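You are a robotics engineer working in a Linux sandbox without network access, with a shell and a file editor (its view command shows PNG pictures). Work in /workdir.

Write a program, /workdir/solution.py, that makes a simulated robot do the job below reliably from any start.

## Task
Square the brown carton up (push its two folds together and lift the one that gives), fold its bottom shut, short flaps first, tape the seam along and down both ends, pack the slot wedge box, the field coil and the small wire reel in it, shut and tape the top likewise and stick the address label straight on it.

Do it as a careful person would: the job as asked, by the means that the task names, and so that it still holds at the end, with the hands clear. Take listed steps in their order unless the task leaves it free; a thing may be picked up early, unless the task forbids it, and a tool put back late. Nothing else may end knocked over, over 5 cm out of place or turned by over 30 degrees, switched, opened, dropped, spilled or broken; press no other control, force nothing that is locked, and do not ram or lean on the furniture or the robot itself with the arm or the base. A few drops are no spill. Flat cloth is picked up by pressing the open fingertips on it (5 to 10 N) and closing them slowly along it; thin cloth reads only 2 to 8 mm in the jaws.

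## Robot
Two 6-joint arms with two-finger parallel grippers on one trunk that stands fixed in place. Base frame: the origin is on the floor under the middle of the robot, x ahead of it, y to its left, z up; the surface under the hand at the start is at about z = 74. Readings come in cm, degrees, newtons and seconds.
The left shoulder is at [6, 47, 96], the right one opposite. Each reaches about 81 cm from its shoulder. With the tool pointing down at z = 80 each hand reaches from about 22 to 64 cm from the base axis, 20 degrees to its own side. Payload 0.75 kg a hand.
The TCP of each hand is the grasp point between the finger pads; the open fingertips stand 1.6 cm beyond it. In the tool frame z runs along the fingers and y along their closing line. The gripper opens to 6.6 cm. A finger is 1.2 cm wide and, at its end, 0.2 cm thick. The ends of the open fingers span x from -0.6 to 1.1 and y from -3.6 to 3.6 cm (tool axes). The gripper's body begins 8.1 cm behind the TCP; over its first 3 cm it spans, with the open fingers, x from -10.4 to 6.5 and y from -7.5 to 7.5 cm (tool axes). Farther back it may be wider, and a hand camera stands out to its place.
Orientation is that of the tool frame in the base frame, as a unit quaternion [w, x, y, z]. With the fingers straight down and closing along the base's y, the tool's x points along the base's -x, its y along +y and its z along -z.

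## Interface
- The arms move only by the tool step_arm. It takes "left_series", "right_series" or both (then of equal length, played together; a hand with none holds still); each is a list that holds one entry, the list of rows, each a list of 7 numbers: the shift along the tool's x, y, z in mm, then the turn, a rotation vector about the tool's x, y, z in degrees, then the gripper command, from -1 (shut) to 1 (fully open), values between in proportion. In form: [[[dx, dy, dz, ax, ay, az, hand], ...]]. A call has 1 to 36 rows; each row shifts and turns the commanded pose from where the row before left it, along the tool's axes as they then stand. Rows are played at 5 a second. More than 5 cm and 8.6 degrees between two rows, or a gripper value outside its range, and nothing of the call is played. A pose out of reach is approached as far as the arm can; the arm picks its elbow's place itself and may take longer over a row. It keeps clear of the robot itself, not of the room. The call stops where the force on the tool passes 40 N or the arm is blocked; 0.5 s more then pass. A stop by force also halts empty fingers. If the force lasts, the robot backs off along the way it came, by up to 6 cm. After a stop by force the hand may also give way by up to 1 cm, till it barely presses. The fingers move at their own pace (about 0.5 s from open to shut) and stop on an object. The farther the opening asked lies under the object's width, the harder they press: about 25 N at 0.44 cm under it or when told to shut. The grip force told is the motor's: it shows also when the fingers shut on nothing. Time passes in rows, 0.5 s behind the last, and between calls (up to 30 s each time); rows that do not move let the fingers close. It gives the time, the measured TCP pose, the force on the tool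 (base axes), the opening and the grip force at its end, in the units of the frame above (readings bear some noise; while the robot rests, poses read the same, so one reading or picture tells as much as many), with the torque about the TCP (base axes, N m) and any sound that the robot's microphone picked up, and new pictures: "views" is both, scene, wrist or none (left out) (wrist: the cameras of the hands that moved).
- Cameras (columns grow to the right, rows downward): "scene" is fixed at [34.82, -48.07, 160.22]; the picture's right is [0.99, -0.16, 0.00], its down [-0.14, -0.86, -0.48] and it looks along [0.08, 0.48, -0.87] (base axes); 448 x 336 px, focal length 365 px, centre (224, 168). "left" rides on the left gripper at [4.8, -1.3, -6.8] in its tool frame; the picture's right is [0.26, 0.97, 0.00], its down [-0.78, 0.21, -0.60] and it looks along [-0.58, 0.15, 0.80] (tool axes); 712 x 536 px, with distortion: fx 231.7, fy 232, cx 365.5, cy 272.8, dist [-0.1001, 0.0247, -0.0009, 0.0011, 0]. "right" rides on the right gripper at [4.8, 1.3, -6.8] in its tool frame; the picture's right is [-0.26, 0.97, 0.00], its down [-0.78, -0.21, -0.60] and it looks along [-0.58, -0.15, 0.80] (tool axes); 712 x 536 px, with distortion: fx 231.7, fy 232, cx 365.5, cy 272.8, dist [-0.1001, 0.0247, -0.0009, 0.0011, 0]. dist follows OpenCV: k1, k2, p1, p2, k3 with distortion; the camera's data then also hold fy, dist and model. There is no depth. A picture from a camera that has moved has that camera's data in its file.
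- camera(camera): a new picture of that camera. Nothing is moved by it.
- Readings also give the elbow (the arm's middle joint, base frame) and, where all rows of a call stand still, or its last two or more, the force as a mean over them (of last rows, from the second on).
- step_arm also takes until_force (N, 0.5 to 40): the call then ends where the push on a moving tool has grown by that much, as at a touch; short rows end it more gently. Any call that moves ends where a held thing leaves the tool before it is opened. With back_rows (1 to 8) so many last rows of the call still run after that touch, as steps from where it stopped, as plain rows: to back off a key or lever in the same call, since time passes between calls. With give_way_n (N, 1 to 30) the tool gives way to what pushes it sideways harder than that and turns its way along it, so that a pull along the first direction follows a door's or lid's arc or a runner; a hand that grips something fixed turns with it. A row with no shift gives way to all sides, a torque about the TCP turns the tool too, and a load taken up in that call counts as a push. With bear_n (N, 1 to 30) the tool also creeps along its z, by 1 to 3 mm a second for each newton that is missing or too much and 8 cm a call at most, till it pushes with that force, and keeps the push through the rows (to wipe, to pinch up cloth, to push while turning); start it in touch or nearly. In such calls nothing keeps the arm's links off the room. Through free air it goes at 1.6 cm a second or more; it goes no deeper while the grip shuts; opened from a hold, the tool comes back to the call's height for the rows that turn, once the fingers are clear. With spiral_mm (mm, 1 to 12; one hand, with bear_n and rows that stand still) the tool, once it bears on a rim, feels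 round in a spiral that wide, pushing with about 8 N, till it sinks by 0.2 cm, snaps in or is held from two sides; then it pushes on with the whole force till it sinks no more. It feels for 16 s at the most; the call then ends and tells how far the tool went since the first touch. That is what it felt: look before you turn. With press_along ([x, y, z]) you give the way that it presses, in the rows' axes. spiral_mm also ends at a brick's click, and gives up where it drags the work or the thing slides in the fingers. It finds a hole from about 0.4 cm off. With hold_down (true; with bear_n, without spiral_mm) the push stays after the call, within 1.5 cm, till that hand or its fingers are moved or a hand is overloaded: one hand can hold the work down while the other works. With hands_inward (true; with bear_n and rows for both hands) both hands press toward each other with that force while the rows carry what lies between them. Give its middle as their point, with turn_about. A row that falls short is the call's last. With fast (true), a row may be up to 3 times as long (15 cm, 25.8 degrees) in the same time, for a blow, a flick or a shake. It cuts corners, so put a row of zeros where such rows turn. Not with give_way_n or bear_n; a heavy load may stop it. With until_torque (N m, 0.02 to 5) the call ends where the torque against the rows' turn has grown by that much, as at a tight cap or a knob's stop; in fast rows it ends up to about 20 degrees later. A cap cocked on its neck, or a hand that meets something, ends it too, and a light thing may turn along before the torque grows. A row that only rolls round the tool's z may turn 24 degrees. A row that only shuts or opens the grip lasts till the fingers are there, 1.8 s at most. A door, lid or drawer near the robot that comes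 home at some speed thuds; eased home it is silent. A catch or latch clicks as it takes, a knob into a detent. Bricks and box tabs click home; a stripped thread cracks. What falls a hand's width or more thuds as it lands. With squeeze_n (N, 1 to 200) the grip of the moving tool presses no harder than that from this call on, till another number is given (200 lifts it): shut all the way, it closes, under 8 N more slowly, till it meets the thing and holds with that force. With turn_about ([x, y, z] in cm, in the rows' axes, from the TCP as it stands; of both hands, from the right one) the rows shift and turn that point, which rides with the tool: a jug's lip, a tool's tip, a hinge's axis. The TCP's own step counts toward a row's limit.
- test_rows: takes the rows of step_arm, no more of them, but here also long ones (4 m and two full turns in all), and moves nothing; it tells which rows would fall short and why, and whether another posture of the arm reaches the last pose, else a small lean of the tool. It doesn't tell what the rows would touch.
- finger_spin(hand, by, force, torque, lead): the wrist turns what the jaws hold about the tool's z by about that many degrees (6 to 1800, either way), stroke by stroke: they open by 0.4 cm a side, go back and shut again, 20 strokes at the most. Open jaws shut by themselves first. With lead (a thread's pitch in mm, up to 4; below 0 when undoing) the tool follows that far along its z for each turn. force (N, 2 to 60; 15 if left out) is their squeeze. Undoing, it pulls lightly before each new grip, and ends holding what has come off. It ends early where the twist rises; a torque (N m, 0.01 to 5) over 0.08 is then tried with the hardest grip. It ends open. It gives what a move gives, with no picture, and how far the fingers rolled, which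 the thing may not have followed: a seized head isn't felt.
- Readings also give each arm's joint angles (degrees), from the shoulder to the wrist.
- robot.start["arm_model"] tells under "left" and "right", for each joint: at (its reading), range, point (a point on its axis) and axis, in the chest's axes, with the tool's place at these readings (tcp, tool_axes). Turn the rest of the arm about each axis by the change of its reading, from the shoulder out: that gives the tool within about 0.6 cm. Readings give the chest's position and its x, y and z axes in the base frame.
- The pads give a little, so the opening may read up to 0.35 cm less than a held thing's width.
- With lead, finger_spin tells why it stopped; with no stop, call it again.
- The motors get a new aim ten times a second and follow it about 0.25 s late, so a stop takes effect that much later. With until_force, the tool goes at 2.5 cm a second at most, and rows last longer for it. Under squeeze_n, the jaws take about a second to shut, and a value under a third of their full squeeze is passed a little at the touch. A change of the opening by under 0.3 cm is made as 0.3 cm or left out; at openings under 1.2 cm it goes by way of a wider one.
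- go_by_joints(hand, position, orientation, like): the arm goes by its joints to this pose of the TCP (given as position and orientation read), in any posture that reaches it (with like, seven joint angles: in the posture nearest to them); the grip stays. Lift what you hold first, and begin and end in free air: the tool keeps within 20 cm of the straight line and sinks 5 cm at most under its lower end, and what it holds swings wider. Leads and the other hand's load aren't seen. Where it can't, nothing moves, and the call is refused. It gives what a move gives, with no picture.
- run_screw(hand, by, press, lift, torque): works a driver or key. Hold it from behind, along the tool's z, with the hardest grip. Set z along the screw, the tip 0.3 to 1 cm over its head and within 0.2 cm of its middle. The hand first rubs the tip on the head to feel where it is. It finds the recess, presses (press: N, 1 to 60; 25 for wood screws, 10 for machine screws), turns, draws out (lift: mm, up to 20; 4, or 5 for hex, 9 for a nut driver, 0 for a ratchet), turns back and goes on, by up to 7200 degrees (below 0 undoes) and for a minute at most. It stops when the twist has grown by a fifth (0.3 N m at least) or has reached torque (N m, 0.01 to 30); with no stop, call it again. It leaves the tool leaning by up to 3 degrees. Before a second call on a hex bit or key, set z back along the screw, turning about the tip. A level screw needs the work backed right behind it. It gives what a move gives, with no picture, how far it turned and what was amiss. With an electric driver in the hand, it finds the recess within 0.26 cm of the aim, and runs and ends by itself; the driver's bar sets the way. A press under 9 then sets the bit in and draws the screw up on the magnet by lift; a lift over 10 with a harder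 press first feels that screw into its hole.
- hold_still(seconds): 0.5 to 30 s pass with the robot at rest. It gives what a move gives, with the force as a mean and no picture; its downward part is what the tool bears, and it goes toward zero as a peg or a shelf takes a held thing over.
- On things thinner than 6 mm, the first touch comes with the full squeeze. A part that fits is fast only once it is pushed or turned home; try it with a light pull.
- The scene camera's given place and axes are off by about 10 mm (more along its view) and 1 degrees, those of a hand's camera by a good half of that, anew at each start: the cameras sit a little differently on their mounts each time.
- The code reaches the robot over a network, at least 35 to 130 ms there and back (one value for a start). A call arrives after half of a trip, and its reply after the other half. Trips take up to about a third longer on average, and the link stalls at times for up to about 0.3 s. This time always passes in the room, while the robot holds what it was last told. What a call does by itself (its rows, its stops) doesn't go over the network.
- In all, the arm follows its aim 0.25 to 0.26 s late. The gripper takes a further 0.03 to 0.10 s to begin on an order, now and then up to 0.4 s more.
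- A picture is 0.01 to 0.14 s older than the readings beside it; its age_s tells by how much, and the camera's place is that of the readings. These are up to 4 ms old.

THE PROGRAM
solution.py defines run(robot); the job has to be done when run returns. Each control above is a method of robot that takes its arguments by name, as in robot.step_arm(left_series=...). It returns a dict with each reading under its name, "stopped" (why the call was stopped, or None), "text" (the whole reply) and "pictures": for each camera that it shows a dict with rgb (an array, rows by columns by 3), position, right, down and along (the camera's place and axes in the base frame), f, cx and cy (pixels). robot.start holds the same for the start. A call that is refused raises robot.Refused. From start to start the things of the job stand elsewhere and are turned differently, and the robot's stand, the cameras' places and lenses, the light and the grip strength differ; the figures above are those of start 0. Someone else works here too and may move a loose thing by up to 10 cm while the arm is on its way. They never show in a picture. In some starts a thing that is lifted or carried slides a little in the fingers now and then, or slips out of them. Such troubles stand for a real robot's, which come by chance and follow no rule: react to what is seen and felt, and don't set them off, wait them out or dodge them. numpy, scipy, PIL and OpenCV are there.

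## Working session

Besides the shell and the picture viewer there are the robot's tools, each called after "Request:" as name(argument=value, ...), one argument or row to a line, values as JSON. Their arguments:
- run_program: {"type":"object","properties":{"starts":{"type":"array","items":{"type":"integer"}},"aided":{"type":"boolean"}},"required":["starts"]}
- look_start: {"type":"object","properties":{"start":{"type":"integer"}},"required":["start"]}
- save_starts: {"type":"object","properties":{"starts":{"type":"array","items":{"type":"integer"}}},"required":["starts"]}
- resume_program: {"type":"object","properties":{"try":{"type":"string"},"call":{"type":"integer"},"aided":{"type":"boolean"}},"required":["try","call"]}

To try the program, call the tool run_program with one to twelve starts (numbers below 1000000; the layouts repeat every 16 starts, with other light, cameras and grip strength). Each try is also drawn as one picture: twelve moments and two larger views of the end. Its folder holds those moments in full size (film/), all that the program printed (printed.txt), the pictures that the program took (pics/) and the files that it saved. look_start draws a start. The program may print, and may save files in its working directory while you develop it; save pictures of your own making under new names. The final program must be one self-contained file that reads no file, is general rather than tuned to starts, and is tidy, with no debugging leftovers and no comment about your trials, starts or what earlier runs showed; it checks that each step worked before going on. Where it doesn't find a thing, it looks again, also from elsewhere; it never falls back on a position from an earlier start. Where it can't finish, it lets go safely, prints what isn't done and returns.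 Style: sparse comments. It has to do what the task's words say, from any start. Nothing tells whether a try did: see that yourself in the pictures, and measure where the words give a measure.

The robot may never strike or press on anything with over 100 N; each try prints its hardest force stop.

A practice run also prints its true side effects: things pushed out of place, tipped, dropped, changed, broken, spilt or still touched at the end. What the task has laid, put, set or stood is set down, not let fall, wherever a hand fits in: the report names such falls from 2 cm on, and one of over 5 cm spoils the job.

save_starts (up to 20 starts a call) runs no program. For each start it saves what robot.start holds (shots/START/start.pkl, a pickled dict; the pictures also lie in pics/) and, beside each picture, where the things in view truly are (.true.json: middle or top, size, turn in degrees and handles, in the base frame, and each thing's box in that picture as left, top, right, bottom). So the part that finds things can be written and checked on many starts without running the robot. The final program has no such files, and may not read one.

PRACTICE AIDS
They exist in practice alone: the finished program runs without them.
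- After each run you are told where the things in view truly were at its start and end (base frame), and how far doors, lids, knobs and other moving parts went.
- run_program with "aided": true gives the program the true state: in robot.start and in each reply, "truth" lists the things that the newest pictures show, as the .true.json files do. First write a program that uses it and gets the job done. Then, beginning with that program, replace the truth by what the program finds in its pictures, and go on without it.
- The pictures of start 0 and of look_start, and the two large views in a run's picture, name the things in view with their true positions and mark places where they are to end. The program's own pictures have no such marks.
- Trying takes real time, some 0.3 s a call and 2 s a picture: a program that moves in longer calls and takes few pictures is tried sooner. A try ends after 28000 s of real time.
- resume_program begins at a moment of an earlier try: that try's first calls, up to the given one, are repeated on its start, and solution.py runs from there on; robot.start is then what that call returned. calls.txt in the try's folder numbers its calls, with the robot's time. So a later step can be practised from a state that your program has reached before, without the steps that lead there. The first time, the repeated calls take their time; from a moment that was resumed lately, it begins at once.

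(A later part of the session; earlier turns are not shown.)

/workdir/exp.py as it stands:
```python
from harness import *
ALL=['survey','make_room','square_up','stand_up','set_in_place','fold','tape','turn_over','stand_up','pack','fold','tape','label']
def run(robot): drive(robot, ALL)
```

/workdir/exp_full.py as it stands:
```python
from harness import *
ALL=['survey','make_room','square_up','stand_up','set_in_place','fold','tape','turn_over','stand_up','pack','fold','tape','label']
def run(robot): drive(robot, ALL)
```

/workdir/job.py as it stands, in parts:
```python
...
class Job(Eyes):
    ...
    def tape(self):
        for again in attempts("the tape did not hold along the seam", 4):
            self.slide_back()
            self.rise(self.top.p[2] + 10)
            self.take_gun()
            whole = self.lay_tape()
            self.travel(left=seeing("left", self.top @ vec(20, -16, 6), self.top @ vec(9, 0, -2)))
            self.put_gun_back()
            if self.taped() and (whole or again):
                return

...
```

View /workdir/tmp/a.png

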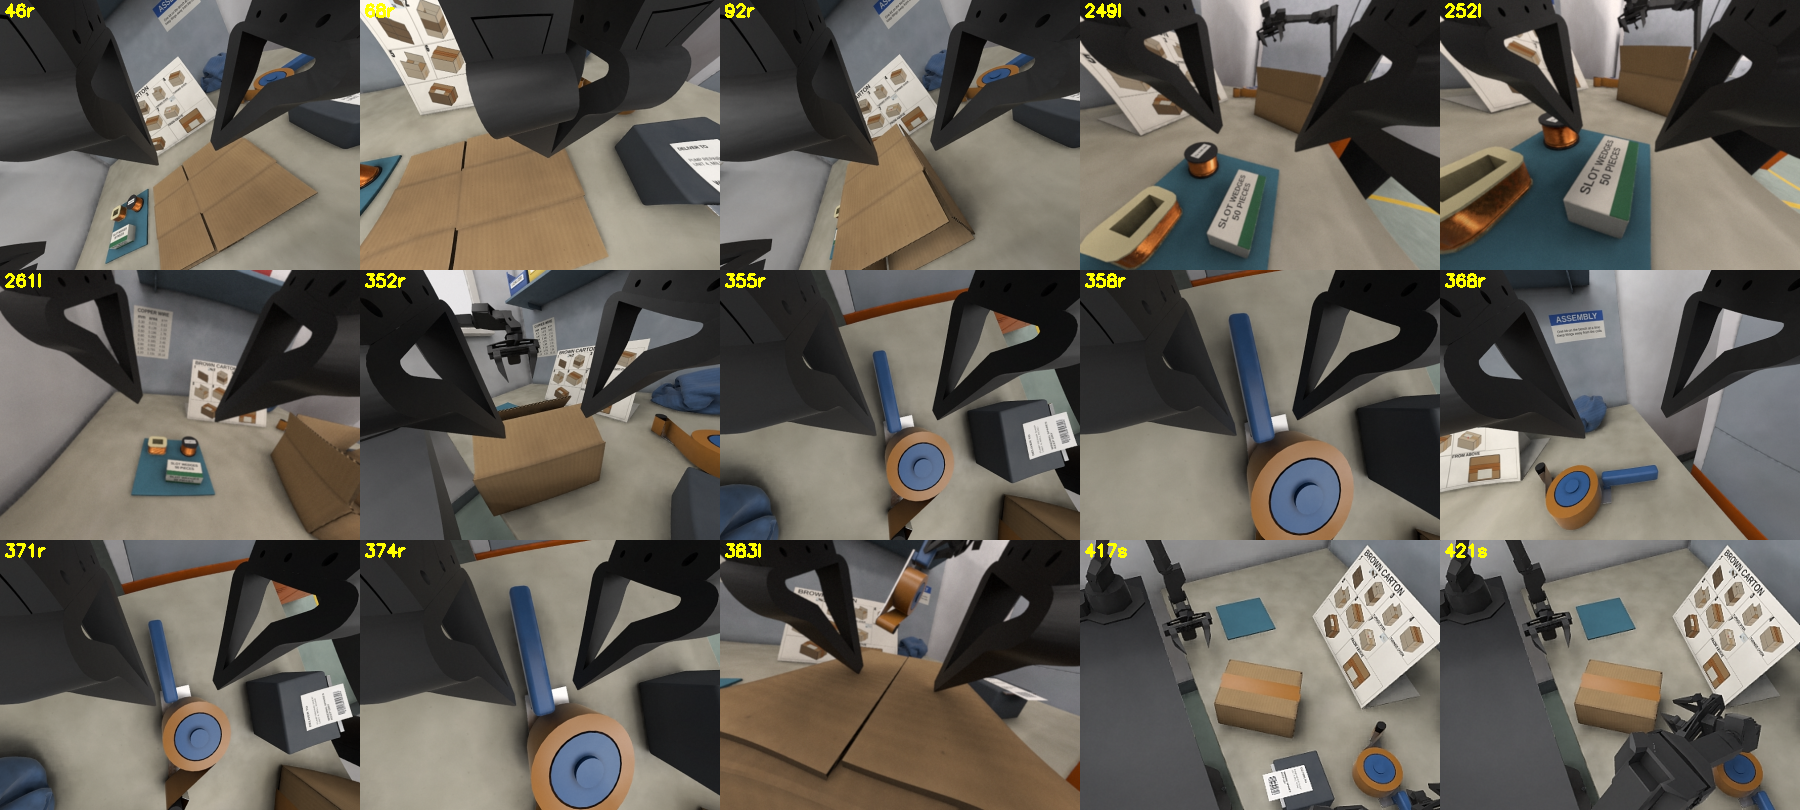

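```bash
cd /workdir && sed -i 's/attempts("the tape did not hold along the seam", 4)/attempts("the tape did not hold along the seam", 8)/' job.py && python3 assemble.py && diff sol_102.py solution.py; cp exp_full.py exp.py; PIV=-19 timeout 120 python3 dry.py 100 2>&1 | tail -1; mkdir -p /tmp/alone && cp solution.py /tmp/alone/ && cd /tmp/alone && python3 -c "import solution; print('imports alone:', callable(solution.run))"; grep -n "open(\|pickle\|truth\|imread\|\.note(\|\.report(" /workdir/solution.py
```

```text
1778 lines
1529c1529
<         for again in attempts("the tape did not hold along the seam", 4):
---
>         for again in attempts("the tape did not hold along the seam", 8):
dry ok: calls 291 rows 2127
imports alone: True
```

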